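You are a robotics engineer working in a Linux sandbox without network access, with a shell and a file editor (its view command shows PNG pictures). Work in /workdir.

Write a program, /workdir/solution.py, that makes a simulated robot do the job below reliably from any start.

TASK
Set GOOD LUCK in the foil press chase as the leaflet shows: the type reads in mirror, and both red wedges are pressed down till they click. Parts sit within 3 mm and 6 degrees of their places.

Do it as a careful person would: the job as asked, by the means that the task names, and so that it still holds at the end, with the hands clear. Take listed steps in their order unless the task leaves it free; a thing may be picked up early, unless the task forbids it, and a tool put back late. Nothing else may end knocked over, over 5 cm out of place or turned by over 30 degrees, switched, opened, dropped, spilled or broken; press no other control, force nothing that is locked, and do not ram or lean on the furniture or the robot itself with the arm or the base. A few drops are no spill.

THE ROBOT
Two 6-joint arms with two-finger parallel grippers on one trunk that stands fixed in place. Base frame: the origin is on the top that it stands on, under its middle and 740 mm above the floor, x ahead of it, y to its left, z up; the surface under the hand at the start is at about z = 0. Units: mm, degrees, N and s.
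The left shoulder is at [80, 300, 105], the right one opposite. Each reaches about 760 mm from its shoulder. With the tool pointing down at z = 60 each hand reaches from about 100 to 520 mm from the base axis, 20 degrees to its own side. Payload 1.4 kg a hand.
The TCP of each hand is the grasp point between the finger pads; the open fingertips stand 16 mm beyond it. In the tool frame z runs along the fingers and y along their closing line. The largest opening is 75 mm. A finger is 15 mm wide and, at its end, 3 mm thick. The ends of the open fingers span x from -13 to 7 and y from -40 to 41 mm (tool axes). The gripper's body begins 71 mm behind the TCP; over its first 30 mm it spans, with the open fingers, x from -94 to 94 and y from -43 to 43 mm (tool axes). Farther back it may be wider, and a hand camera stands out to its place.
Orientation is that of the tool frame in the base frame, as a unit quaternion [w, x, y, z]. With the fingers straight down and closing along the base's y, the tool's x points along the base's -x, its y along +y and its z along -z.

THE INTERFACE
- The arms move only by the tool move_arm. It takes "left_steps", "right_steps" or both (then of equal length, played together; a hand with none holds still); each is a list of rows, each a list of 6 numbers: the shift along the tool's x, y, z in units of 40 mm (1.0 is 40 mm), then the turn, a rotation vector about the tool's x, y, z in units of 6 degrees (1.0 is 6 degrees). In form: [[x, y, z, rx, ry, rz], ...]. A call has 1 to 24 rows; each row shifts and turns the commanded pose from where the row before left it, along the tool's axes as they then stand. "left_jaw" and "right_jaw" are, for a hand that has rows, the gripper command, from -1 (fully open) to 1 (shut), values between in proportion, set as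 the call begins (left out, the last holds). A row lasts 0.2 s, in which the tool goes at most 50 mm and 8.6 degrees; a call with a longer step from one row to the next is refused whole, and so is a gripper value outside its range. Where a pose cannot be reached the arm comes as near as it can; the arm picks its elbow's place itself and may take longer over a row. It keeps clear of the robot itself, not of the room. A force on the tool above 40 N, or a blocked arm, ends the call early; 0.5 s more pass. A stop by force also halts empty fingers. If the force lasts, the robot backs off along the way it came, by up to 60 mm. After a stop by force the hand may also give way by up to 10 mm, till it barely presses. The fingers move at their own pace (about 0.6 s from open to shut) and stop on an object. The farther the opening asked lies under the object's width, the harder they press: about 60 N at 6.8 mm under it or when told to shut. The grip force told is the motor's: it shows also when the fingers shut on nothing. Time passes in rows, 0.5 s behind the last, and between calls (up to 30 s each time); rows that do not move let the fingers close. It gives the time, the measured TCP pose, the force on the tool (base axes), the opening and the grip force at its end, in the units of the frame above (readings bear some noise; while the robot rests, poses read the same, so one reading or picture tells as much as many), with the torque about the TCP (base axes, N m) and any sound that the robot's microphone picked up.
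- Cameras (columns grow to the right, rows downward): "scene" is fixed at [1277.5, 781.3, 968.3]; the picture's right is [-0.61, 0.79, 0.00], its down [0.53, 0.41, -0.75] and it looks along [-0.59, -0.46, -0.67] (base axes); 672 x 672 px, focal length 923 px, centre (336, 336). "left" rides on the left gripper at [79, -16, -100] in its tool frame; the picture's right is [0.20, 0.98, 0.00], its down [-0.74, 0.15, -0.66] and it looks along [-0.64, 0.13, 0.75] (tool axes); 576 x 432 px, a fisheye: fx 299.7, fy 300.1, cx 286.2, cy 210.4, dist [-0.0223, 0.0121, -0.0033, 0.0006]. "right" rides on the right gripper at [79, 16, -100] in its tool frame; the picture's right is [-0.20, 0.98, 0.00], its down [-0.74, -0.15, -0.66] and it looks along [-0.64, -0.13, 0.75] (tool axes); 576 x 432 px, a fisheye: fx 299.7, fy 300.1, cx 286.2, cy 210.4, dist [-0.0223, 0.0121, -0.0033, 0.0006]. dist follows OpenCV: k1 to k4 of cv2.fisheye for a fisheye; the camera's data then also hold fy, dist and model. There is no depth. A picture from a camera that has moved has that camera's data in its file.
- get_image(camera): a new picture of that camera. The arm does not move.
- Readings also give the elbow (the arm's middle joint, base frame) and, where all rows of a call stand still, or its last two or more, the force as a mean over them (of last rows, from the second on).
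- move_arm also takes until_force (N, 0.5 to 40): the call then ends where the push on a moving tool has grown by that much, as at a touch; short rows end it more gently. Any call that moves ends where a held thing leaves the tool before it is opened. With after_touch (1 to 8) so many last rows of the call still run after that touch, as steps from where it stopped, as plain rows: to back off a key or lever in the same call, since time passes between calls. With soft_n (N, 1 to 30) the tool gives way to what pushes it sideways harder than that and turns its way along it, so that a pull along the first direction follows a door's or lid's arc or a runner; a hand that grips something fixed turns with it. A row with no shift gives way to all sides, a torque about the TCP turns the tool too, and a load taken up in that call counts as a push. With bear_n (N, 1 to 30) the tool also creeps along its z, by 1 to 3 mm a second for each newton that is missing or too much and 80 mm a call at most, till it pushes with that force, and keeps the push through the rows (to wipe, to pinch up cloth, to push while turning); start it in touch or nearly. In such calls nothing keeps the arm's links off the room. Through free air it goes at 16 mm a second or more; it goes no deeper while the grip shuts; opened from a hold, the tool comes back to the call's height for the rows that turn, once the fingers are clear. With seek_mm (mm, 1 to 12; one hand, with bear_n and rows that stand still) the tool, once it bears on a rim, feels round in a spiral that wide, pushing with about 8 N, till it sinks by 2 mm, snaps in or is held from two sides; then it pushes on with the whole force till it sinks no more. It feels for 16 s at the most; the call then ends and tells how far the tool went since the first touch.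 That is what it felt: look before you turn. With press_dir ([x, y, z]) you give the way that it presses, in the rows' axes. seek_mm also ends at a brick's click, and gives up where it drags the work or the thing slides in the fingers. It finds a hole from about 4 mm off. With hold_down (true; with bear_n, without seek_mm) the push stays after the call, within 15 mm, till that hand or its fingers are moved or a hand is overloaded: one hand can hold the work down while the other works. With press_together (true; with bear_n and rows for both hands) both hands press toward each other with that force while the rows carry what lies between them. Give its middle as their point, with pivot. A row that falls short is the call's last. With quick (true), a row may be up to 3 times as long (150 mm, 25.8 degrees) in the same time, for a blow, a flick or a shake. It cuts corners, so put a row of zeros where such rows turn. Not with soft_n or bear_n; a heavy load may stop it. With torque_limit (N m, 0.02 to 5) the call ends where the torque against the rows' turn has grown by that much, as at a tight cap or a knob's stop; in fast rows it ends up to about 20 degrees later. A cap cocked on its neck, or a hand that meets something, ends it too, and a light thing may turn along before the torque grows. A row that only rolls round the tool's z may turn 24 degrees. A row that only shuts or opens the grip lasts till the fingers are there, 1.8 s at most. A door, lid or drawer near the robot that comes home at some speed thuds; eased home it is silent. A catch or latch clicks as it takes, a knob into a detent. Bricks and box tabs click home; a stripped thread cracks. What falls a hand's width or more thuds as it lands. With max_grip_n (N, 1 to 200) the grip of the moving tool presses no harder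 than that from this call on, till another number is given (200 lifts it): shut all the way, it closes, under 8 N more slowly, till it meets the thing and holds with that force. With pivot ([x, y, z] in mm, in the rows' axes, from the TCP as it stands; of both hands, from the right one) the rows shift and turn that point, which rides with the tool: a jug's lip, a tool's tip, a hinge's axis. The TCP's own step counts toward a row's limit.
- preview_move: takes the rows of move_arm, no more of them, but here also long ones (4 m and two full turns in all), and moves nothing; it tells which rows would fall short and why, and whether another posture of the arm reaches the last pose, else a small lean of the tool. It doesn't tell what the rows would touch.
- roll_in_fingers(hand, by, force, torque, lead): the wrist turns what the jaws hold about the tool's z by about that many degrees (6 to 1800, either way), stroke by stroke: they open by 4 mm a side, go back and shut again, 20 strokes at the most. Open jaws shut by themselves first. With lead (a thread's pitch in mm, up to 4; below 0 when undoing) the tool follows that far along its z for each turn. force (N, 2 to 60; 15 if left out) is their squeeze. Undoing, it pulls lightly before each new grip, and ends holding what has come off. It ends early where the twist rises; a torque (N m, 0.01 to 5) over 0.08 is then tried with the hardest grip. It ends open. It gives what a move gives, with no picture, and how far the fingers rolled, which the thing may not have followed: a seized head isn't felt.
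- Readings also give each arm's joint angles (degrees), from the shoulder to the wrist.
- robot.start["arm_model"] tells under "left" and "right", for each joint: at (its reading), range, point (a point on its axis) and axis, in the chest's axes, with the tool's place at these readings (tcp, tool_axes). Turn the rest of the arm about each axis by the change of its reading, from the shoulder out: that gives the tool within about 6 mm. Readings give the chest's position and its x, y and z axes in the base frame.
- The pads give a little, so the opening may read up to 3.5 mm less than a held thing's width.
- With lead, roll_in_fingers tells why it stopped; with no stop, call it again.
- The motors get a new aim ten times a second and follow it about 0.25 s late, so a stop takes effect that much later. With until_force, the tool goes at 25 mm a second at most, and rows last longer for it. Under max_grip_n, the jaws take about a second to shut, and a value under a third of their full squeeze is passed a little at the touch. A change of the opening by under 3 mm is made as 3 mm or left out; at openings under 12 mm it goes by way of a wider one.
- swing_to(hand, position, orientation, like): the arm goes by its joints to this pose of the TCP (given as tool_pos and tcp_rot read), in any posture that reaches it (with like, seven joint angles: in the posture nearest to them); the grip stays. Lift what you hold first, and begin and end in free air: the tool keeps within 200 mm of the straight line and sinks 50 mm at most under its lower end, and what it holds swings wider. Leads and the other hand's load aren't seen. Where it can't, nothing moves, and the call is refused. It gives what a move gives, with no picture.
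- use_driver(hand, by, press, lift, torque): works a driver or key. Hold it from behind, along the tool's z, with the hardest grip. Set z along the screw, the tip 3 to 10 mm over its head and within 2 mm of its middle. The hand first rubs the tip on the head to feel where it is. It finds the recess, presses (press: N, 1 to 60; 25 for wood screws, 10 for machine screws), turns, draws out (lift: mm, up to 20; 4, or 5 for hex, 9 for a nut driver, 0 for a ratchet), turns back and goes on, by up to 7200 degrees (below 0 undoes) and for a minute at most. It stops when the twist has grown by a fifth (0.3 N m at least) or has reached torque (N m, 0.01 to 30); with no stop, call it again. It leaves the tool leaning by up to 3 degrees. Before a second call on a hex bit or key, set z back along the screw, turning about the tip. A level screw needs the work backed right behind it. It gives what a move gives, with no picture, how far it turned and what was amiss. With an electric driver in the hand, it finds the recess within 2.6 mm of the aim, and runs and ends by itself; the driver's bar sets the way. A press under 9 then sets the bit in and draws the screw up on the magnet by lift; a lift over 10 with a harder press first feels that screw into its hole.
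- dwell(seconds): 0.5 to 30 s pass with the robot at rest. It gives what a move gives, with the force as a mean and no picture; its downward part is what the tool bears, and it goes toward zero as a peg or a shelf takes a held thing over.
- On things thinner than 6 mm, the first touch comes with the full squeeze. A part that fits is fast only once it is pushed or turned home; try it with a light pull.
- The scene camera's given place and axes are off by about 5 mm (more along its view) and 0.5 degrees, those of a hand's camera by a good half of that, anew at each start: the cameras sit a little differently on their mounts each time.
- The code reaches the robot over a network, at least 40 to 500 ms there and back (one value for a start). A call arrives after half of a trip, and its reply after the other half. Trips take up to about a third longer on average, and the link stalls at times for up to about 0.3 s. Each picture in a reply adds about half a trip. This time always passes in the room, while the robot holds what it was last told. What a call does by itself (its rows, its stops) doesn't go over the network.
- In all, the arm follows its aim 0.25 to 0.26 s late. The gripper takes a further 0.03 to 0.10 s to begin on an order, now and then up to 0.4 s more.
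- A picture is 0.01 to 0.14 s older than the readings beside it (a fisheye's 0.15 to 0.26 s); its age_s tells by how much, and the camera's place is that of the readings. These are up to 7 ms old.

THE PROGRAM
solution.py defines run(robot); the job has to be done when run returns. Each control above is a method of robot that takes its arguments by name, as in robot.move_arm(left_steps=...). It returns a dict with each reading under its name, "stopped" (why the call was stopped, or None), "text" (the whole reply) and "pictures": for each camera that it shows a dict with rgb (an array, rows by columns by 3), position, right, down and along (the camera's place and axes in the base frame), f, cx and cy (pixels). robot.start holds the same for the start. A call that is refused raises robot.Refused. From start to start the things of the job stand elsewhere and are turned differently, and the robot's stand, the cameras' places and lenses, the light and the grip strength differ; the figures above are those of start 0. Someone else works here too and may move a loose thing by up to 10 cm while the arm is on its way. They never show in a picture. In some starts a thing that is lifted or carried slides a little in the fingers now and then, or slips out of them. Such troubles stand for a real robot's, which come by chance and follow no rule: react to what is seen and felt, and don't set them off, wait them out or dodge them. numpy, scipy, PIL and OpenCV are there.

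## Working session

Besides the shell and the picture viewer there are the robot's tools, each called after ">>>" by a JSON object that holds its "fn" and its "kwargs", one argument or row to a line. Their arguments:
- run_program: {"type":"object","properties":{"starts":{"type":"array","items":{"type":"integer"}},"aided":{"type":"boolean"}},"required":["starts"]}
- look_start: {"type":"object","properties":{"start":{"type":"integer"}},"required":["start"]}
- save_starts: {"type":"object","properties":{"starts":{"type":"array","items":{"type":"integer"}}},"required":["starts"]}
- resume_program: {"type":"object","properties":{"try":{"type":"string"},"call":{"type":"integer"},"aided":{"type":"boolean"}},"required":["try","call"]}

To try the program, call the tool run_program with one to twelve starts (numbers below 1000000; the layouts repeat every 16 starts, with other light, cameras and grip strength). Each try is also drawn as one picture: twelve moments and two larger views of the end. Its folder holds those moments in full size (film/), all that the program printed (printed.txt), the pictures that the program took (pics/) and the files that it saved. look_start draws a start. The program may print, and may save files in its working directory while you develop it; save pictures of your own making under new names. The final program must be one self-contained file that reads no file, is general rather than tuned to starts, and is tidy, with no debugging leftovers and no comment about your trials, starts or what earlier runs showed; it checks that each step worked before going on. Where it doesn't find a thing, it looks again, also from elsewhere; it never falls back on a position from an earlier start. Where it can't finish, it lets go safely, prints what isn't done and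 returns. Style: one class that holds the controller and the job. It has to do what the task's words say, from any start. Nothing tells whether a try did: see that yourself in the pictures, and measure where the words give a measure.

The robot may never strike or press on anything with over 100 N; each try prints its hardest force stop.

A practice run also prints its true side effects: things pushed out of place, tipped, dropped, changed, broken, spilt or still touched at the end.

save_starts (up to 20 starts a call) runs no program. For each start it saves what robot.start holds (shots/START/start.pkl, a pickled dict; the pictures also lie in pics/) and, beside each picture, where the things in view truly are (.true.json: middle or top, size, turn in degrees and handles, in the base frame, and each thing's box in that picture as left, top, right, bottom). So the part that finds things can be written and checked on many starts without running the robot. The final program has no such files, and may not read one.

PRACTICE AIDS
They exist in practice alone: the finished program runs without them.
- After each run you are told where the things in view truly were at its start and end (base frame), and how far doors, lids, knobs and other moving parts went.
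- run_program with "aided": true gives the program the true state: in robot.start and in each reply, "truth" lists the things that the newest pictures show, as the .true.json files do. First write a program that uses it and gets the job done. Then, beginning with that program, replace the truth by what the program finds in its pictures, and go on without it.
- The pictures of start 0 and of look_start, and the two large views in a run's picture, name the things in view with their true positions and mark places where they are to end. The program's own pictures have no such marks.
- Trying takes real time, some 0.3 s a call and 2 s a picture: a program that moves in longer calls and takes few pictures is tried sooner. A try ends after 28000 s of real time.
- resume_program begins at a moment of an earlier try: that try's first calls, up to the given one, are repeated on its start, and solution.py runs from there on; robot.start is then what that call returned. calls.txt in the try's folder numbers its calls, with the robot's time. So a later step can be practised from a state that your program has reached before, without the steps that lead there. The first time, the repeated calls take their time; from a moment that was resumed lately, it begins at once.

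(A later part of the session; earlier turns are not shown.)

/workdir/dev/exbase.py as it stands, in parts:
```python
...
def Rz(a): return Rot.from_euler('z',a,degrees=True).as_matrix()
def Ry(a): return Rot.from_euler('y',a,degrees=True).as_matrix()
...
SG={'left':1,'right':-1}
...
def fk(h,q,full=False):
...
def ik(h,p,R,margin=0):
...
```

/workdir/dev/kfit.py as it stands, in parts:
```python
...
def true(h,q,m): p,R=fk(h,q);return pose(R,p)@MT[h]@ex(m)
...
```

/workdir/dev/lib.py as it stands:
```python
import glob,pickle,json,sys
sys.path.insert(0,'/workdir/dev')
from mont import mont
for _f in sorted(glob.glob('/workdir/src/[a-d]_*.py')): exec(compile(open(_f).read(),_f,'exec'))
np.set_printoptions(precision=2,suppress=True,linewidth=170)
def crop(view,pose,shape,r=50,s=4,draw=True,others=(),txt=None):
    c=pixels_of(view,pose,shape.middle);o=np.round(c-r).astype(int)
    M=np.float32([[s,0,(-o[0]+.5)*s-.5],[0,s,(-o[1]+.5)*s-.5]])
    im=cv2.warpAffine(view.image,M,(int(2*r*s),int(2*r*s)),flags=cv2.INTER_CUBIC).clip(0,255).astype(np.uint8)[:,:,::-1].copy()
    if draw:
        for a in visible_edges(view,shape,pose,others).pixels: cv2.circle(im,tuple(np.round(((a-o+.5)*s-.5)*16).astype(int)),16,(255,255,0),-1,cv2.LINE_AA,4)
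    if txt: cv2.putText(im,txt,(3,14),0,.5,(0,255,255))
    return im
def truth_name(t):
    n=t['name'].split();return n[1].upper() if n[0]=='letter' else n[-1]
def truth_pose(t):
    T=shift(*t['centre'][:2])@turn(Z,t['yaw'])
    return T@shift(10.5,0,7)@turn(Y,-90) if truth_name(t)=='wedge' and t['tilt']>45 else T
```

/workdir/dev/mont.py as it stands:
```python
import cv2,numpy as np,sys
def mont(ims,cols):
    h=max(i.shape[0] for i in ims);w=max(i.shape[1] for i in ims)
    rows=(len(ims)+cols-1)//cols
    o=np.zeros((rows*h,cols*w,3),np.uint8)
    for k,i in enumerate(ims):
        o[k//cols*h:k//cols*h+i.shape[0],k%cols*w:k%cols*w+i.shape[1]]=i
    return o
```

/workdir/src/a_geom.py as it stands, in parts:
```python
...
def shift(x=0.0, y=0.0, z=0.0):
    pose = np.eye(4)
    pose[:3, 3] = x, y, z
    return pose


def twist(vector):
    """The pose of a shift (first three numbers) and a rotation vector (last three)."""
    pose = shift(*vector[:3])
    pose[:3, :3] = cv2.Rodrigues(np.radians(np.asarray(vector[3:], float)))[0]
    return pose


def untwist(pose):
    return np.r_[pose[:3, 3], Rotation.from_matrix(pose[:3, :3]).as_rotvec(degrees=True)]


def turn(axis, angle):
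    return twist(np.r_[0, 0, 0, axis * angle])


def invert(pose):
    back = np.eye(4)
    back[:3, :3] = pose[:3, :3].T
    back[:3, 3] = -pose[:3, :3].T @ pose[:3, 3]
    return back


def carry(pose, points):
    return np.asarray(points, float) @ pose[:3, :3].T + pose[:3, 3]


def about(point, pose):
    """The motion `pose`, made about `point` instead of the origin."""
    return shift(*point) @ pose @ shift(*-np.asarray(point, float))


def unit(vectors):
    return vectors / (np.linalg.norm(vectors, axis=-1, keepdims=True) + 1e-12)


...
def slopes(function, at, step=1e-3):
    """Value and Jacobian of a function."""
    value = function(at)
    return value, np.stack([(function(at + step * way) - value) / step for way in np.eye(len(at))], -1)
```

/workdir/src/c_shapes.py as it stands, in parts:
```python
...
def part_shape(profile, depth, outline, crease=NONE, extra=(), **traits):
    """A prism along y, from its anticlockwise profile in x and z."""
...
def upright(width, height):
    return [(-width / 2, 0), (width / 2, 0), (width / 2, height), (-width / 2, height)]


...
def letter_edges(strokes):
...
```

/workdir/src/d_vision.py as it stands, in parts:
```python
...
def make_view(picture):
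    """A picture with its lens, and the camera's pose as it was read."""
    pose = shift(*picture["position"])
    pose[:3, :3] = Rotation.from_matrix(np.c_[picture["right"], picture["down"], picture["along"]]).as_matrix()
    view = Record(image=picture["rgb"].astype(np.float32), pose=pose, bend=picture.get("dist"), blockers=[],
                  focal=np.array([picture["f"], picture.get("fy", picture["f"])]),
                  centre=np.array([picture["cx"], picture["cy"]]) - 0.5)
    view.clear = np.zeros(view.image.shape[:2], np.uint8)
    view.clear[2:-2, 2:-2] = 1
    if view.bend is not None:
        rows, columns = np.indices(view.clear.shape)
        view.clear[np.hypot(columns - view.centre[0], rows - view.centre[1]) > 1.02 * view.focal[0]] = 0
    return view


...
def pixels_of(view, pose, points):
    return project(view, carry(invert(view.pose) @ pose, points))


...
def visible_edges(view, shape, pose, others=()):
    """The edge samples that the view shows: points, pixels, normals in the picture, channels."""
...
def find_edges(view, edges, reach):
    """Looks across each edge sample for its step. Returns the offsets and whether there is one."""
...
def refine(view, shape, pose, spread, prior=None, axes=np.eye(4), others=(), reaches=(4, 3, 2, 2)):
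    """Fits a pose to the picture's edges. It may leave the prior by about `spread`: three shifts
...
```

View /workdir/start0/pics/000_scene.png

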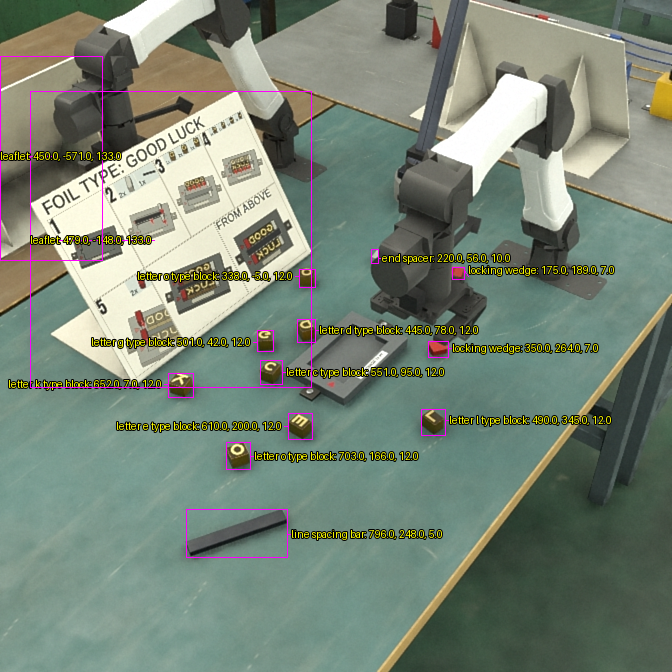

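```bash
cd /workdir && cat dev/p3.py dev/parts.py dev/kfit.py solution.py; ls shots/0 shots/0/pics; cat shots/0/pics/*scene*.true.json | head -60
```

```text
from lib import *
import parts,time
MT=parts.MT;W=parts.W
out=[];ims=[]
for run in ('007','004'):
  L=pickle.load(open(f'runs/{run}_start12/log.pkl','rb'))['log']
  for i,l in enumerate(L):
    if l['cam']=='scene' or l['tag'] in('jaw','home'): continue
    h=l['cam'];v=make_view(l['pic']);v.read=v.pose;v.pose=parts.camT(l);v.blockers=[(v.pose@invert(MT[h]@twist(W[h][6:])),fingers_shape(75).solids)]
    for t in l['truth']:
        n=truth_name(t)
        if n=='leaflet': continue
        T=shift(*([-11,3,0] if h=='left' else [-2,5,0]))@truth_pose(t);S=SHAPES[n]
        if np.linalg.norm(T[:3,3]-v.pose[:3,3])>270 or visible_edges(v,S,T).share<.9: continue
        sc,T=search(v,S,[T],22)[0]
        f=refine(v,S,T,[10,10,3,.5,.5,3])
        if f and f.share>.9 and f.quality>.6:
            out.append((run,i,h,n,t,v,f.pose,f.quality,sc))
            if len(ims)<40 and len(out)%5==0: ims.append(crop(v,f.pose,S,40,2.5,txt=f'{n} {f.quality:.2f} {sc:.2f}'))
import collections;print(collections.Counter(o[3] for o in out))
for o in out:
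    if hasattr(o[5],'slope'): del o[5].slope
pickle.dump(out,open('dev/obs12.pkl','wb'));cv2.imwrite('dev/m0.png',mont(ims,8))
from fit0 import *
from scipy.spatial import ConvexHull
MT={'left':ex([78.76,-16.54,-99.96,-34.28,-27.98,74.74]),'right':ex([79.33,16.49,-99.04,-29.46,-36.21,96.85])}
W={'left':[-0.96,-0.14,1.4,1.9,2.83,3.96,0.73,-0.17,-3.84,0.19,0.08,-0.09],'right':[1.43,-0.19,1.02,-0.87,1.67,2.23,1.25,6.18,1.71,0.13,0.05,0.06]}
def camT(l):
    h=l['cam'];T=Cam(l['pic']).T@inv(MT[h]);q=ik(h,T[:3,3],T[:3,:3],-10);p,R=fk(h,q+W[h][:6]);return pose(R,p)@MT[h]@ex(W[h][6:])
def truthT(t):
    T=pose(Rz(t['yaw']),t['centre'][:2]+[0]);return T
L=pickle.load(open('runs/007_start12/log.pkl','rb'))['log']
if __name__=='__main__':
  ims=[]
  for i,l in enumerate(L):
    c=Cam(l['pic']);Tc=camT(l)
    ts=[t for t in l['truth'] if t['name']==l['tag']]
    if not ts: continue
    t=min(ts,key=lambda t:np.linalg.norm(np.array(t['centre'])-l['read'][l['cam']+'_tool_pos']))
    im=c.rect(inv(Tc)@truthT(t),-20,20,-20,20,t['foot_top_z'][1],.22)[:,:,::-1].copy()
    cv2.putText(im,str(i),(3,14),0,.5,(0,255,255));ims.append(im)
  cv2.imwrite('dev/m0.png',mont(ims,9))
from fit0 import *
D=pickle.load(open('runs/004_start12/log.pkl','rb'));L=D['log'];PO=pickle.load(open('dev/poses004.pkl','rb'))
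I=sorted(PO);IDX=[0,1,3,4,5,6]
MT={}
for h in SG:
    Ms=[lg(inv(pose(q2R(l['read'][h+'_tcp_rot']),l['read'][h+'_tool_pos']))@Cam(l['pic']).T) for l in L if l['cam']==h]
    MT[h]=ex(np.mean(Ms,0));print(h,np.mean(Ms,0),np.std(Ms,0))
Q={}
for i in I:
    h=L[i]['cam'];T=Cam(L[i]['pic']).T@inv(MT[h]);Q[i]=ik(h,T[:3,3],T[:3,:3],-10)
def grav(h,q):
    p,R,(S,E,F,W)=fk(h,q,True);s=SG[h];R1=Rz(-s*q[0]);y=R1[:,1];R4=R1@Ry(q[1]+q[2]+q[3]-180)
    ms=[((S+E)/2,1.3),((E+F)/2,1.0),((F+W)/2,.5),(W+R@[10,0,70],.9)]
    def tq(o,a,m): return sum(np.cross(c-o,[0,0,-9.81*k])@a for c,k in m)/1000
    return np.array([0,tq(S,y,ms),tq(E,y,ms[1:]),tq(F,y,ms[2:]),tq(W,s*R4[:,0],ms[3:]),tq(W,-s*R[:,2],ms[3:])])
G={i:grav(L[i]['cam'],Q[i]) for i in I}
def true(h,q,m): p,R=fk(h,q);return pose(R,p)@MT[h]@ex(m)
def run(flex):
    def f(v,full=False):
        Tc=pose(Rz(v[2]),[v[0],v[1],0]);o=[]
        for i in I:
            h=L[i]['cam'];w=v[3:21] if h=='left' else v[21:]
            q=Q[i]+w[:6]+flex*w[12:18]*G[i]
            e=lg(inv(Tc)@true(h,q,w[6:12])@PO[i]);o.append(e)
        if full: return np.array(o)
        return np.r_[(np.array(o)*[1,1,1,3,3,3]).ravel(),np.concatenate([np.r_[w[:6]/2,w[6:9]/2,w[9:12]/.3,w[12:]/2] for w in (v[3:21],v[21:])])]
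    r=least_squares(f,np.r_[297,-8,-89.5,np.zeros(36)]);print(r.x[:3]);print(r.x[3:].reshape(2,18));print(f(r.x,True).std(0));return r.x
run(0);v=run(1)
Tc=pose(Rz(v[2]),[v[0],v[1],0]);prev=None
for i in I:
    h=L[i]['cam'];w=v[3:21] if h=='left' else v[21:]
    T=Tc@inv(PO[i])@inv(MT[h]@ex(w[6:12]));q=ik(h,T[:3,3],T[:3,:3],-20)
    print(i,q-Q[i],G[i][1:],np.sign(Q[i]-prev).astype(int) if prev is not None else '');prev=Q[i]
import numpy as np, pickle
from scipy.spatial.transform import Rotation as Rot
def q2R(q): return Rot.from_quat([q[1],q[2],q[3],q[0]]).as_matrix()
DOWN=np.diag([-1.,1,-1])
def Rz(a): return Rot.from_euler('z',a,degrees=True).as_matrix()
def Ry(a): return Rot.from_euler('y',a,degrees=True).as_matrix()
def Rx(a): return Rot.from_euler('x',a,degrees=True).as_matrix()
SG={'left':1,'right':-1}
LO=np.array([-148,-88,2,-88,2,-118.]);HI=np.array([173,118,175,88,178,118.])
def fk(h,q,full=False):
    s=SG[h]
    R1=Rz(-s*q[0]); S=np.array([60,300*s,105.])+R1@[20,0,0]
    R2=R1@Ry(q[1]); E=S+R2@[0,0,264]
    R3=R2@Ry(q[2]-90); F=E+R3@[245,0,60]
    R4=R3@Ry(q[3]-90); W=F+R4@[0,0,-74]
    R=R4@Rx(s*(q[4]-90))@Rz(s*q[5])@DOWN
    p=W+R@[44,0,166.25]
    return (p,R,[S,E,F,W]) if full else (p,R)
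def ik(h,p,R,margin=0):
    s=SG[h]; W=np.array(p,float)-R@[44,0,166.25]-[60,300*s,105]
    az=np.degrees(np.arctan2(W[1],W[0])); L=Rz(-az)@R@DOWN
    a,b,c=Rot.from_matrix(L).as_euler('YXZ',degrees=True)
    F=np.array([np.hypot(W[0],W[1])-20,0,W[2]])-Ry(a)@[0,0,-74]
    d=np.hypot(F[0],F[2]); l2=np.hypot(245,60)
    ce=(d*d-264**2-l2**2)/(2*264*l2)
    if abs(ce)>1: return None
    e=np.arccos(ce); q2=np.degrees(np.arctan2(F[0],F[2])-np.arctan2(l2*np.sin(e),264+l2*np.cos(e)))
    q3=np.degrees(e+np.arctan2(60,245))
    q=np.array([-s*az,q2,q3,a-q2-q3+180,s*b+90,s*c])
    return q if np.all(q>=LO+margin) and np.all(q<=HI-margin) else None
def rows(p0,R0,p1,R1,step=40,ang=7):
    rv=Rot.from_matrix(R0.T@R1).as_rotvec()
    n=max(1,int(np.ceil(max(np.linalg.norm(p1-p0)/step,np.degrees(np.linalg.norm(rv))/ang))))
    out=[];R=R0
    for i in range(n):
        out.append([float(v) for v in list(R.T@(p1-p0)/n/40)+list(np.degrees(rv)/n/6)])
        R=R@Rot.from_rotvec(rv/n).as_matrix()
    return out
class X:
    def __init__(s,robot):
        s.r=robot; s.last=robot.start; s.log=[]; s.moves=[]
        s.cmd={h:s.pose(h) for h in SG}
    def pose(s,h): return np.array(s.last[h+'_tool_pos']),q2R(s.last[h+'_tcp_rot'])
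    def send(s,h,rs,**k):
        for i in range(0,len(rs),24):
            s.last=s.r.move_arm(**{h+'_steps':rs[i:i+24]},**k)
        p,R=s.pose(h); pc,Rc=s.cmd[h]
        s.moves.append((h,s.cmd[h],{a:b for a,b in s.last.items() if a!='truth'}))
        print('go',h,np.round(pc,1),'err',np.round(p-pc,1),np.round(np.degrees(Rot.from_matrix(R@Rc.T).as_rotvec()),1),s.last[h+'_wrist_force'],s.last[h+'_opening'],s.last['stopped'],s.last['clock'],s.last.get('sound',''))
    def line(s,h,p,R,step=40,**k):
        rs=rows(*s.cmd[h],np.array(p,float),R,step); s.cmd[h]=(np.array(p,float),R); s.send(h,rs,**k)
    def go(s,h,p,R,**k):
        q0=ik(h,*s.cmd[h],margin=-5);q1=ik(h,p,R,2)
        if q1 is None: print('no ik',h,p); return False
        n=int(np.abs(q1-q0).max()/5)+1; rs=[]; c=s.cmd[h]
        for i in range(1,n+1):
            d=fk(h,q0+(q1-q0)*i/n); rs+=rows(*c,*d); c=d
        s.cmd[h]=c; s.send(h,rs,**k); return True
    def pic(s,c,tag=None):
        r=s.r.get_image(camera=c); s.log.append(dict(cam=c,tag=tag,read={a:b for a,b in s.last.items() if a!='truth'},pic=r['pictures'][c],truth=r.get('truth'),cmd=dict(s.cmd))); return r
    def save(s): pickle.dump(dict(log=s.log,moves=s.moves,start={a:b for a,b in s.r.start.items()}),open('log.pkl','wb'))
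def run(robot):
    x=X(robot)
    T=robot.start['truth']
    for h in ('left','right'):
        s=SG[h]
        x.go(h,[300,200*s,100],Rz(-20*s)@DOWN)
        for t in sorted(T,key=lambda t:t['centre'][0]):
            c=np.array(t['centre'])
            if t['name']=='leaflet' or c[1]*s<-5 or (h=='right' and c[1]>-5): continue
            az=np.degrees(np.arctan2(c[1]-300*s,c[0]-60)); n=0
            for roll in (-95,0,95,-50,50):
                for lean in (12,0,-15,-30):
                    R=Rz(az+roll)@Ry(lean)@DOWN
                    cam=Rz(az+roll)@np.array([-25,0,0]) if lean>-10 else Rz(az+roll)@np.array([-20,0,0])
                    p=np.array([c[0],c[1],55])+R@[-25,0,0]
                    if ik(h,p,R,5) is None or (p+R@[-105,0,0])[0]>470: continue
                    r=robot.preview_move(**{h+'_steps':rows(*x.cmd[h],p,R,4000,700)})
                    x.go(h,p,R); x.pic(h,t['name']); n+=1
                    if np.linalg.norm(x.pose(h)[0]-p)>4: x.cmd[h]=x.pose(h)
                    break
                if n==3: break
        x.go(h,[300,200*s,100],Rz(-20*s)@DOWN)
        x.go(h,[250,430*s,110],Rz(35*s)@DOWN)
    x.save()
shots/0:
pics
start.pkl

shots/0/pics:
000_left.json
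000_left.png
000_left.true.json
000_right.json
000_right.png
000_right.true.json
000_scene.json
000_scene.png
000_scene.true.json
{"time_s": 0.0, "things": [{"name": "line spacing bar", "centre": [796.0, 248.0, 5.0], "size": [129.0, 18.0, 10.0], "yaw": -29.0, "tilt": 0, "foot_top_z": [0.0, 10.0], "box": [186, 509, 287, 557]}, {"name": "end spacer", "centre": [299.0, 209.0, 10.0], "size": [12.0, 25.0, 19.0], "yaw": 18.0, "tilt": 0, "foot_top_z": [0.0, 19.0]}, {"name": "letter g type block", "centre": [501.0, 42.0, 12.0], "size": [22.0, 25.0, 23.0], "yaw": -46.0, "tilt": 0, "foot_top_z": [0.0, 23.0], "box": [257, 330, 273, 351]}, {"name": "letter o type block", "centre": [703.0, 166.0, 12.0], "size": [23.0, 25.0, 23.0], "yaw": -119.0, "tilt": 0, "foot_top_z": [0.0, 23.0], "box": [226, 442, 250, 469]}, {"name": "letter o type block", "centre": [338.0, -5.0, 12.0], "size": [23.0, 25.0, 23.0], "yaw": -145.0, "tilt": 0, "foot_top_z": [0.0, 23.0], "box": [299, 269, 315, 287]}, {"name": "letter d type block", "centre": [445.0, 78.0, 12.0], "size": [21.0, 25.0, 23.0], "yaw": 150.0, "tilt": 0, "foot_top_z": [0.0, 23.0], "box": [297, 319, 315, 342]}, {"name": "end spacer", "centre": [220.0, 56.0, 10.0], "size": [12.0, 25.0, 19.0], "yaw": 100.0, "tilt": 0, "foot_top_z": [0.0, 19.0], "box": [371, 249, 378, 263]}, {"name": "letter l type block", "centre": [490.0, 345.0, 12.0], "size": [20.0, 25.0, 23.0], "yaw": -11.0, "tilt": 0, "foot_top_z": [0.0, 23.0], "box": [421, 409, 445, 435]}, {"name": "letter c type block", "centre": [551.0, 95.0, 12.0], "size": [22.0, 25.0, 23.0], "yaw": -80.0, "tilt": 0, "foot_top_z": [0.0, 23.0], "box": [260, 360, 282, 384]}, {"name": "letter k type block", "centre": [652.0, 7.0, 12.0], "size": [24.0, 25.0, 23.0], "yaw": -165.0, "tilt": 0, "foot_top_z": [0.0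, 23.0], "box": [168, 373, 193, 397]}, {"name": "locking wedge", "centre": [175.0, 189.0, 7.0], "size": [14.0, 25.0, 21.0], "yaw": -71.0, "tilt": 90, "foot_top_z": [0.0, 14.0], "box": [452, 267, 464, 279]}, {"name": "locking wedge", "centre": [350.0, 264.0, 7.0], "size": [14.0, 25.0, 21.0], "yaw": 55.0, "tilt": 90, "foot_top_z": [0.0, 14.0], "box": [428, 341, 448, 357]}, {"name": "leaflet", "centre": [479.0, -148.0, 133.0], "size": [420.0, 193.0, 265.0], "yaw": 180.0, "tilt": 0, "foot_top_z": [0.0, 265.0], "box": [30, 91, 311, 387]}, {"name": "letter e type block", "centre": [610.0, 200.0, 12.0], "size": [20.0, 25.0, 23.0], "yaw": 180.0, "tilt": 0, "foot_top_z": [0.0, 23.0], "box": [288, 413, 312, 439]}, {"name": "leaflet", "centre": [450.0, -571.0, 133.0], "size": [420.0, 193.0, 265.0], "yaw": 0.0, "tilt": 0, "foot_top_z": [0.0, 265.0], "box": [0, 56, 102, 260]}]}
```

View /workdir/dev/m0.png

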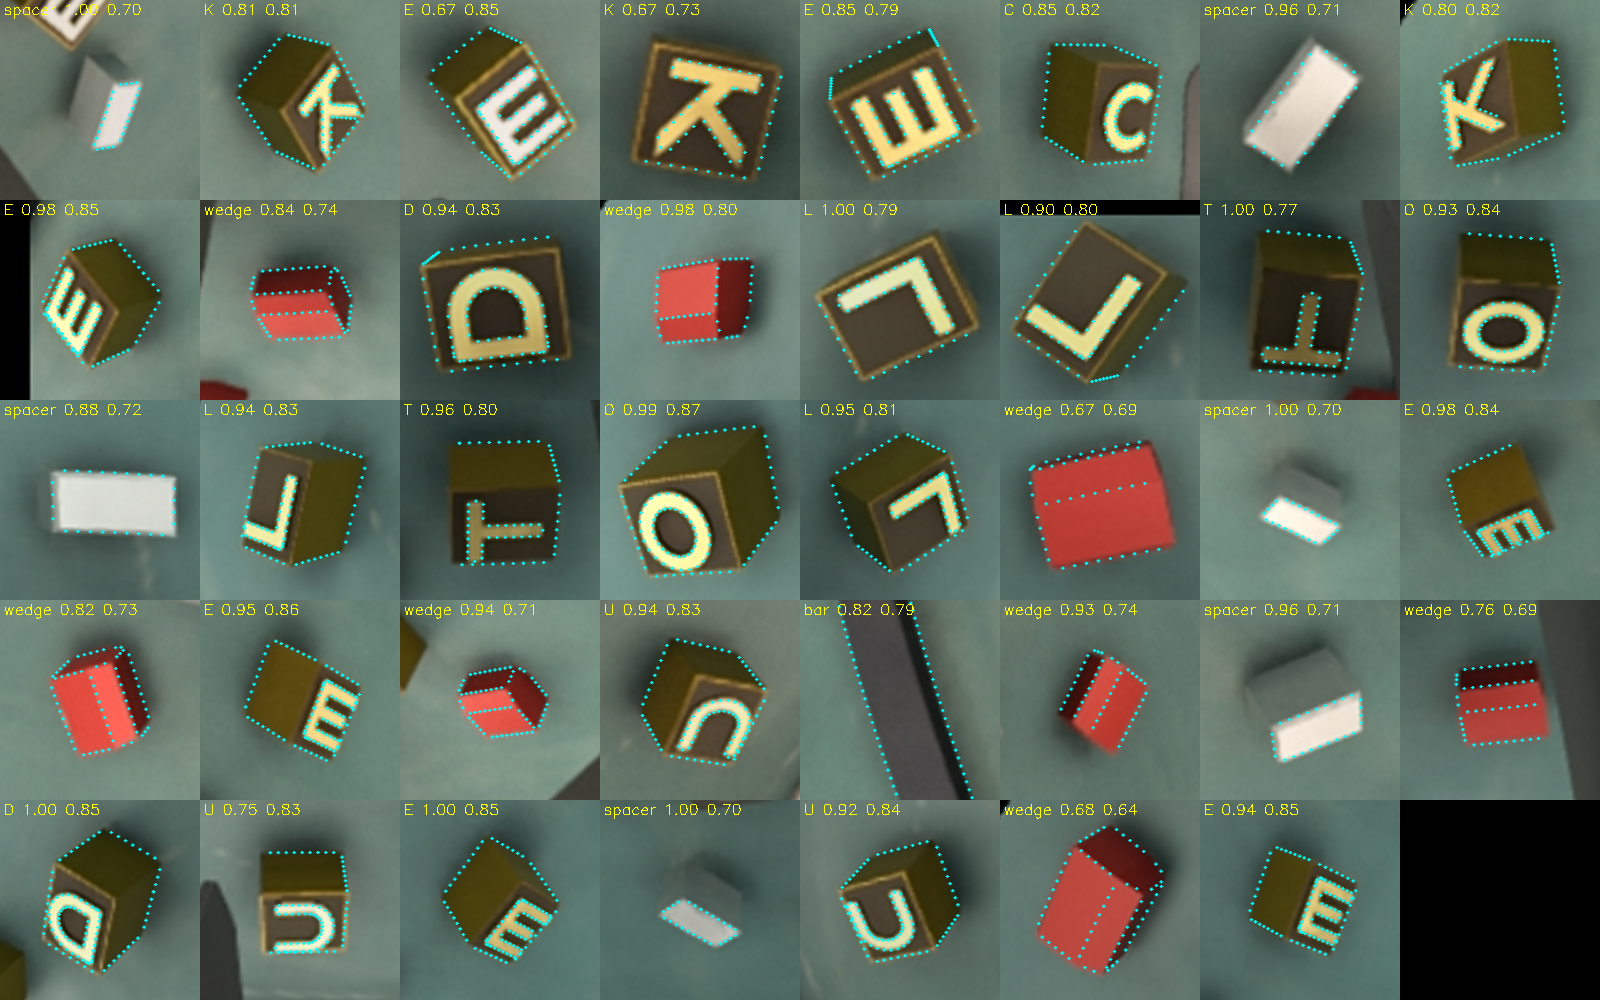

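```bash
cd /workdir && cat > dev/tune.py <<'EOF'
from lib import *
O=pickle.load(open('dev/obs12.pkl','rb'))
import lib
def letter(name):
    # p: body, stroke, dw, dd, then glyph numbers
    G={
    'G':([0,7.6,7.2,130,-9.2,-.8,-.5],lambda a:[arc(a[0],0,a[1],a[2],a[3],-180),[(a[4],a[6]),(a[5],a[6])]]),
    'O':([7.6,7.2],lambda a:[arc(0,0,a[0],a[1],0,360)]),
    'D':([8.3,7.1,.6,7.2,6.6],lambda a:[[(a[0],a[1])]+arc(a[2],0,a[3],a[1],90,270)+[(a[0],-a[1])],[(a[4],8.8),(a[4],-8.8)]]),
    'L':([6,8.8,-7.1,-7.7],lambda a:[[(a[0],a[1]),(a[0],a[2]-1.7)],[(a[0]+1.7,a[2]),(a[3],a[2])]]),
    'U':([7.8,8.8,-1,6.2],lambda a:[[(-a[0],a[1])]+arc(0,a[2],a[0],a[3],180,360)+[(a[0],a[1])]]),
    'C':([-.6,7.8,7.2,135],lambda a:[arc(a[0],0,a[1],a[2],a[3],-a[3])]),
    'K':([7.5,8.8,-2.5,-8.3,8,1.5,1.5,-8.3,-8],lambda a:[[(a[0],a[1]),(a[0],-a[1])],[(a[0],a[2]),(a[3],a[4])],[(a[5],a[6]),(a[7],a[8])]]),
    'E':([6.2,7.1,-7.9,-6,0],lambda a:[[(a[0],a[1]+1.7),(a[0],-a[1]-1.7)],[(a[0]+1.7,a[1]),(a[2],a[1])],[(a[0]+1.7,a[4]),(a[3],a[4])],[(a[0]+1.7,-a[1]),(a[2],-a[1])]]),
    'T':([8.7,7.1,-8.8],lambda a:[[(-a[0],a[1]),(a[0],a[1])],[(0,a[1]+1.7),(0,a[2])]])}[name]
    def mk(p):
        lib.STROKE=p[1]
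        return part_shape(upright(TYPE[name][0]+p[2],p[0]),DEPTH+p[3],WARM,extra=letter_edges(G[1](p[4:])),kind='type')
    return np.array([21.3,3.4,0,0]+G[0],float),mk
M={n:letter(n) for n in TYPE}
M['spacer']=(np.array([12,25.,19]),lambda p:part_shape(upright(p[0],p[2]),p[1],LIGHT,kind='spacer'))
M['bar']=(np.array([129,18.,10]),lambda p:part_shape(upright(p[0],p[2]),p[1],-LIGHT,kind='bar'))
M['wedge']=(np.array([4.4,-4.4,7,7,21,25,7]),lambda p:part_shape([(p[1],0),(p[0],0),(p[6],p[2]),(p[6],p[4]),(-7,p[4]),(-7,p[3])],p[5],RED,X,kind='wedge'))
for n,(p0,mk) in M.items():
    obs=[[o[5],o[6],o[6]] for o in O if o[3]==n];p=p0.copy()
    if not obs: continue
    for it in range(8):
        S=mk(p);Sd=[mk(p+1e-4*e) for e in np.eye(len(p))]
        H=np.eye(len(p))*.3;g=H@(p-p0);qs=[]
        for ob in obs:
            v,T,T0=ob
            f=refine(v,S,T,[10,10,2,.4,.4,3],prior=T0,reaches=(3,2) if it<3 else (2,))
            ob[1]=T=f.pose;qs.append(f.quality)
            e=visible_edges(v,S,T);off,seen=find_edges(v,e,3 if it<3 else 2)
            idx=[np.flatnonzero((S.edges[:,0]==q).all(1))[0] for q in e.points]
            Jp=np.stack([((pixels_of(v,T,s.edges[idx,0])-e.pixels)*e.normals).sum(1)/1e-4 if len(s.edges)==len(S.edges) else 0*off for s in Sd],1)
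            piv=shift(*carry(T,S.middle))
            _,Jt=slopes(lambda a:((pixels_of(v,piv@twist(a)@invert(piv)@T,e.points)-e.pixels)*e.normals).sum(1),np.zeros(6))
            w=seen/(1+(off/.6)**2)/.5
            A=Jt.T@(Jt*w[:,None])+np.diag(1/np.square([10,10,2,.4,.4,3]));B=Jt.T@(Jp*w[:,None])
            H+=Jp.T@(Jp*w[:,None])-B.T@np.linalg.solve(A,B)
            g+=-Jp.T@(w*off)-B.T@np.linalg.solve(A,-Jt.T@(w*off)+f.change/np.square([10,10,2,.4,.4,3]))
        p=p-np.linalg.solve(H,g)
    print(n,len(obs),'q',np.mean(qs).round(2),p,'z',np.mean([ob[1][2,3] for ob in obs]).round(2))
EOF
cd dev && cd .. && PYTHONPATH=dev python dev/tune.py
```

```text
Traceback (most recent call last):
  File "/workdir/dev/tune.py", line 1, in <module>
    from lib import *
  File "/workdir/dev/lib.py", line 3, in <module>
    from mont import mont
  File "/workdir/dev/mont.py", line 1, in <module>
    import cv2,numpy as np,sys
ModuleNotFoundError: No module named 'cv2'
```

```bash
cd /workdir && echo $PYTHONPATH; python dev/tune.py
```

```text
G 7 q 0.96 [ 21.89   3.67   0.1    0.52   0.06   7.41   6.98 132.25  -9.03  -0.66  -0.64] z 0.33
O 13 q 0.96 [21.69  3.64  0.01  0.64  7.62  7.05] z -1.51
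D 15 q 0.98 [21.56  3.59 -0.03  0.46  8.68  7.01  0.32  6.98  6.89] z -0.55
L 13 q 0.97 [21.51  3.55 -0.24  0.56  6.04  8.99 -6.92 -7.74] z -0.98
U 29 q 0.95 [22.16  3.78 -0.12  0.34  7.8   8.83 -0.9   6.19] z -0.66
C 8 q 0.94 [ 21.57   3.78   0.     0.81  -0.85   7.42   7.06 135.87] z -2.52
K 7 q 0.94 [21.73  3.62  0.13  0.3   8.26  8.79 -2.84 -7.51  8.79  1.87  1.15 -7.58 -8.66] z 0.87
E 18 q 0.95 [21.51  3.66  0.03  0.6   6.51  7.01 -8.1  -6.5  -0.01] z -0.65
T 10 q 0.95 [21.75  3.52 -0.28  0.39  8.72  7.04 -8.64] z -0.13
spacer 32 q 0.94 [12.   24.93 19.01] z -0.34
bar 7 q 0.95 [130.93  18.3    8.64] z -2.02
wedge 36 q 0.89 [ 5.09 -4.4   7.08  8.1  20.48 25.07  7.39] z 6.14
```

```bash
cd /workdir && cat > dev/kfit2.py <<'EOF'
from lib import *
from exbase import fk,ik,Rz,Ry,SG
from scipy.optimize import least_squares
O=pickle.load(open('dev/obs12.pkl','rb'))
MT={'left':twist([78.8,-16.45,-99.95,-34.3,-27.97,74.73]),'right':twist([78.8,16.45,-99.95,-29.5,-36.3,96.82])}
def P(p,R):
    T=np.eye(4);T[:3,:3]=R;T[:3,3]=p;return T
def getq(h,read):
    T=read@invert(MT[h]);return ik(h,T[:3,3],T[:3,:3],-10)
def grav(h,q):
    p,R,(S,E,F,W)=fk(h,q,True);s=SG[h];R1=Rz(-s*q[0]);y=R1[:,1];R4=R1@Ry(q[1]+q[2]+q[3]-180)
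    ms=[((S+E)/2,1.3),((E+F)/2,1.0),((F+W)/2,.5),(W+R@[10,0,70],.9)]
    def tq(o,a,m): return sum(np.cross(c-o,[0,0,-9.81*k])@a for c,k in m)/1000
    return np.array([0,tq(S,y,ms),tq(E,y,ms[1:]),tq(F,y,ms[2:]),tq(W,s*R4[:,0],ms[3:]),tq(W,-s*R[:,2],ms[3:])])
PA=[]
for run,i,h,n,t,v,T,q,sc in O:
    if n=='bar' or n=='wedge': continue
    rel=invert(v.pose)@T;S=SHAPES[n];qq=getq(h,v.read)
    PA.append((h,qq,grav(h,qq),unit(carry(rel,S.middle)),carry(truth_pose(t),S.middle),run,i,n,np.linalg.norm(carry(rel,S.middle))))
L=pickle.load(open('runs/004_start12/log.pkl','rb'))['log'];PO=pickle.load(open('dev/poses004.pkl','rb'))
CH=[]
for i in PO:
    h=L[i]['cam'];qq=getq(h,make_view(L[i]['pic']).pose);CH.append((h,qq,grav(h,qq),PO[i]))
pickle.dump((PA,CH),open('dev/kdata.pkl','wb'))
EOF
python dev/kfit2.py && cat > dev/kfit3.py <<'EOF'
from lib import *
from exbase import fk,ik,Rz,Ry,SG
from scipy.optimize import least_squares
PA,CH=pickle.load(open('dev/kdata.pkl','rb'))
MT={'left':twist([78.8,-16.45,-99.95,-34.3,-27.97,74.73]),'right':twist([78.8,16.45,-99.95,-29.5,-36.3,96.82])}
def P(p,R):
    T=np.eye(4);T[:3,:3]=R;T[:3,3]=p;return T
def run(sd,name):
    N=len(sd)
    def cam(h,q,g,v):
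        w=(v[4:4+N] if h=='left' else v[4+N:])*sd
        B=about([60,300*SG[h],0],twist(w[12:18]))
        return B@P(*fk(h,q+w[:6]+w[18:24]*g+w[24:30]*(q-[0,40,80,70,90,0])/100))@MT[h]@twist(w[6:12])
    def f(v,full=False):
        Tc=shift(v[0],v[1])@turn(Z,v[2]);a=[];b=[]
        for h,q,g,T in CH:
            T=T.copy();T[:3,3]*=v[3];a.append(untwist(invert(Tc)@cam(h,q,g,v)@T))
        for h,q,g,d,p,*_ in PA:
            C=cam(h,q,g,v);r=p-C[:3,3];b.append(C[:3,:3]@d*np.linalg.norm(r)-r)
        if full: return np.array(a),np.array(b)
        return np.r_[(np.array(a)*[1,1,1,3,3,3]).ravel(),np.ravel(b),v[4:]]
    r=least_squares(f,np.r_[297,-8,-89.5,1,np.zeros(2*N)],loss='soft_l1',f_scale=2);a,b=f(r.x,True)
    print(name,'cost',r.cost.round(1),r.x[:3],r.x[3]);print((r.x[4:].reshape(2,N)*sd).reshape(2,-1,6));print(a.std(0),b.std(0));return a,b
e=1e-6
run(np.r_[[2]*6,2,2,4,.3,.3,.3,[e]*6,[e]*6,[e]*6],'joints')
run(np.r_[[2]*6,2,2,4,.3,.3,.3,[5,5,5,.5,.5,.5],[e]*6,[e]*6],'base')
run(np.r_[[2]*6,2,2,4,.3,.3,.3,[e]*6,[1]*6,[e]*6],'flex')
run(np.r_[[2]*6,2,2,4,.3,.3,.3,[e]*6,[e]*6,[1]*6],'gain')
a,b=run(np.r_[[2]*6,2,2,4,.3,.3,.3,[5,5,5,.5,.5,.5],[1]*6,[1]*6],'all')
EOF
python dev/kfit3.py
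```

```text
joints cost 814.3 [285.83   0.2  -89.82] 0.9930227945968563
[[[-0.93  1.61 -1.96  3.27  3.17  2.76]
  [ 0.51 -3.43 -1.49  0.31 -0.03 -0.12]
  [ 0.    0.    0.    0.    0.    0.  ]
  [ 0.   -0.    0.    0.    0.   -0.  ]
  [-0.   -0.    0.    0.   -0.    0.  ]]

 [[ 0.4   0.39  0.49 -0.62  1.58  2.71]
  [ 0.71  6.32  1.9   0.04  0.05  0.08]
  [ 0.   -0.   -0.    0.   -0.    0.  ]
  [ 0.    0.   -0.    0.    0.    0.  ]
  [ 0.   -0.   -0.   -0.    0.   -0.  ]]]
[1.51 1.29 1.09 0.35 0.27 0.28] [2.35 3.25 1.27]
base cost 149.7 [285.     0.37 -90.  ] 0.9955452136727784
[[[ 0.53  0.65 -0.04  3.61  2.02  3.91]
  [ 0.8   0.43 -5.   -0.04  0.04 -0.1 ]
  [16.84  2.3  -9.95 -0.23 -1.26 -0.03]
  [-0.    0.    0.    0.    0.   -0.  ]
  [-0.   -0.   -0.   -0.    0.   -0.  ]]

 [[ 0.47  0.3   0.19 -0.2   1.25  2.88]
  [ 0.48  7.19  1.56  0.14  0.01  0.06]
  [ 0.99 -1.32 -4.46 -0.02 -0.57  0.03]
  [ 0.   -0.   -0.    0.    0.   -0.  ]
  [ 0.   -0.    0.    0.    0.   -0.  ]]]
[0.66 0.83 0.45 0.23 0.25 0.2 ] [0.67 0.67 0.48]
flex cost 711.2 [285.19  -0.11 -89.81] 0.9964391442916818
[[[-0.84  2.15 -4.48  4.02  3.19  2.84]
  [ 0.48 -5.48  1.24  0.41 -0.08 -0.16]
  [ 0.    0.   -0.   -0.    0.    0.  ]
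  [-0.   -0.1   0.43  1.37  0.95  0.26]
  [-0.    0.    0.    0.    0.   -0.  ]]

 [[ 0.41 -1.03 -0.42 -0.47  1.54  2.71]
  [ 0.87  4.74  4.31  0.18  0.    0.03]
  [ 0.   -0.   -0.   -0.   -0.   -0.  ]
  [ 0.    0.08  0.25  0.7   0.77  0.03]
  [-0.    0.   -0.    0.    0.   -0.  ]]]
[1.22 0.84 0.87 0.23 0.23 0.27] [1.94 3.43 1.2 ]
gain cost 646.6 [286.06   0.22 -89.69] 0.9934227811718899
[[[ 0.77  0.99 -1.2   2.79  3.29  2.8 ]
  [ 0.01 -1.13 -1.23  0.36 -0.09 -0.15]
  [ 0.   -0.    0.   -0.   -0.    0.  ]
  [ 0.    0.    0.   -0.   -0.   -0.  ]
  [-3.43 -2.87 -1.46 -1.9  -1.94  0.45]]

 [[ 0.4  -0.2   0.66 -0.52  1.56  2.65]
  [ 0.85  5.06  4.17  0.13  0.04  0.06]
  [ 0.   -0.    0.   -0.   -0.   -0.  ]
  [ 0.    0.   -0.    0.    0.   -0.  ]
  [-0.04 -0.44 -0.93 -2.32 -0.67 -0.01]]]
[0.94 1.28 0.82 0.29 0.17 0.33] [2.32 2.55 1.13]
all cost 114.9 [284.89   0.47 -89.99] 0.9959846377488342
[[[ 0.68 -0.01  0.41  2.75  2.01  3.92]
  [ 0.7  -1.9  -2.02  0.05  0.05 -0.08]
  [16.3   2.57 -2.58 -0.09 -1.2  -0.04]
  [ 0.    0.06  0.07  1.18  0.49  0.12]
  [-0.31 -0.16  0.01  0.48 -0.55 -0.1 ]]

 [[ 0.41 -0.26  0.03 -0.24  1.23  2.83]
  [ 0.58  4.02  5.21  0.17 -0.01  0.04]
  [ 0.56 -1.14  0.21  0.1  -0.61  0.03]
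  [-0.    0.07  0.04  0.79  0.67  0.02]
  [ 0.03 -0.37 -0.02 -0.7  -0.53 -0.01]]]
[0.64 0.68 0.41 0.18 0.17 0.21] [0.6  0.57 0.4 ]
```

```bash
cd /workdir
python - <<'EOF'
import sys;sys.path.insert(0,'dev')
from lib import *
ims=[]
for n in range(16):
    im=cv2.imread(f'shots/{n}/pics/000_scene.png');im=cv2.resize(im,(500,500),interpolation=cv2.INTER_AREA);cv2.putText(im,str(n),(5,25),0,.9,(0,255,255),2);ims.append(im)
    T=json.load(open(f'shots/{n}/pics/000_scene.true.json'))['things']
    print(n,[(t['centre'],t['size'],t['yaw']) for t in T if t['name']=='leaflet'],np.round(json.load(open(f'shots/{n}/pics/000_scene.json'))['position']))
cv2.imwrite('dev/m0.png',mont(ims,4))
EOF
```

```text
0 [([479.0, -148.0, 133.0], [420.0, 193.0, 265.0], 180.0), ([450.0, -571.0, 133.0], [420.0, 193.0, 265.0], 0.0)] [1278.  781.  968.]
1 [([557.0, -31.0, 133.0], [420.0, 193.0, 265.0], -97.0)] [-320. -503. 1122.]
2 [([589.0, -33.0, 133.0], [420.0, 193.0, 265.0], -85.0)] [-203.  352.  867.]
3 [([528.0, 56.0, 133.0], [420.0, 193.0, 265.0], -52.0)] [-141.  -71.  937.]
4 [([584.0, 68.0, 133.0], [420.0, 193.0, 265.0], -98.0)] [-416. -699. 1018.]
5 [([605.0, 23.0, 133.0], [420.0, 193.0, 265.0], -97.0)] [ -24. -438.  830.]
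6 [([611.0, -250.0, 133.0], [420.0, 193.0, 265.0], -78.0)] [-437.  314.  658.]
7 [([572.0, 133.0, 133.0], [420.0, 193.0, 265.0], -93.0)] [-441. -500. 1059.]
8 [([610.0, 58.0, 133.0], [420.0, 193.0, 265.0], -90.0)] [  88.   -5. 1067.]
9 [([596.0, -89.0, 133.0], [420.0, 193.0, 265.0], -91.0)] [-142.  422.  893.]
10 [([610.0, 50.0, 133.0], [420.0, 193.0, 265.0], -86.0)] [-121.  395.  819.]
11 [([472.0, 169.0, 133.0], [420.0, 193.0, 265.0], 8.0)] [ 899. -232.  856.]
12 [([554.0, 3.0, 133.0], [420.0, 193.0, 265.0], -83.0)] [  41.  -26. 1015.]
13 [([440.0, -133.0, 133.0], [420.0, 193.0, 265.0], 171.0)] [973. 358. 884.]
14 [([562.0, 49.0, 133.0], [420.0, 193.0, 265.0], -97.0)] [-508. -537. 1050.]
15 [([577.0, 70.0, 133.0], [420.0, 193.0, 265.0], -89.0)] [-488.  794.  781.]
```

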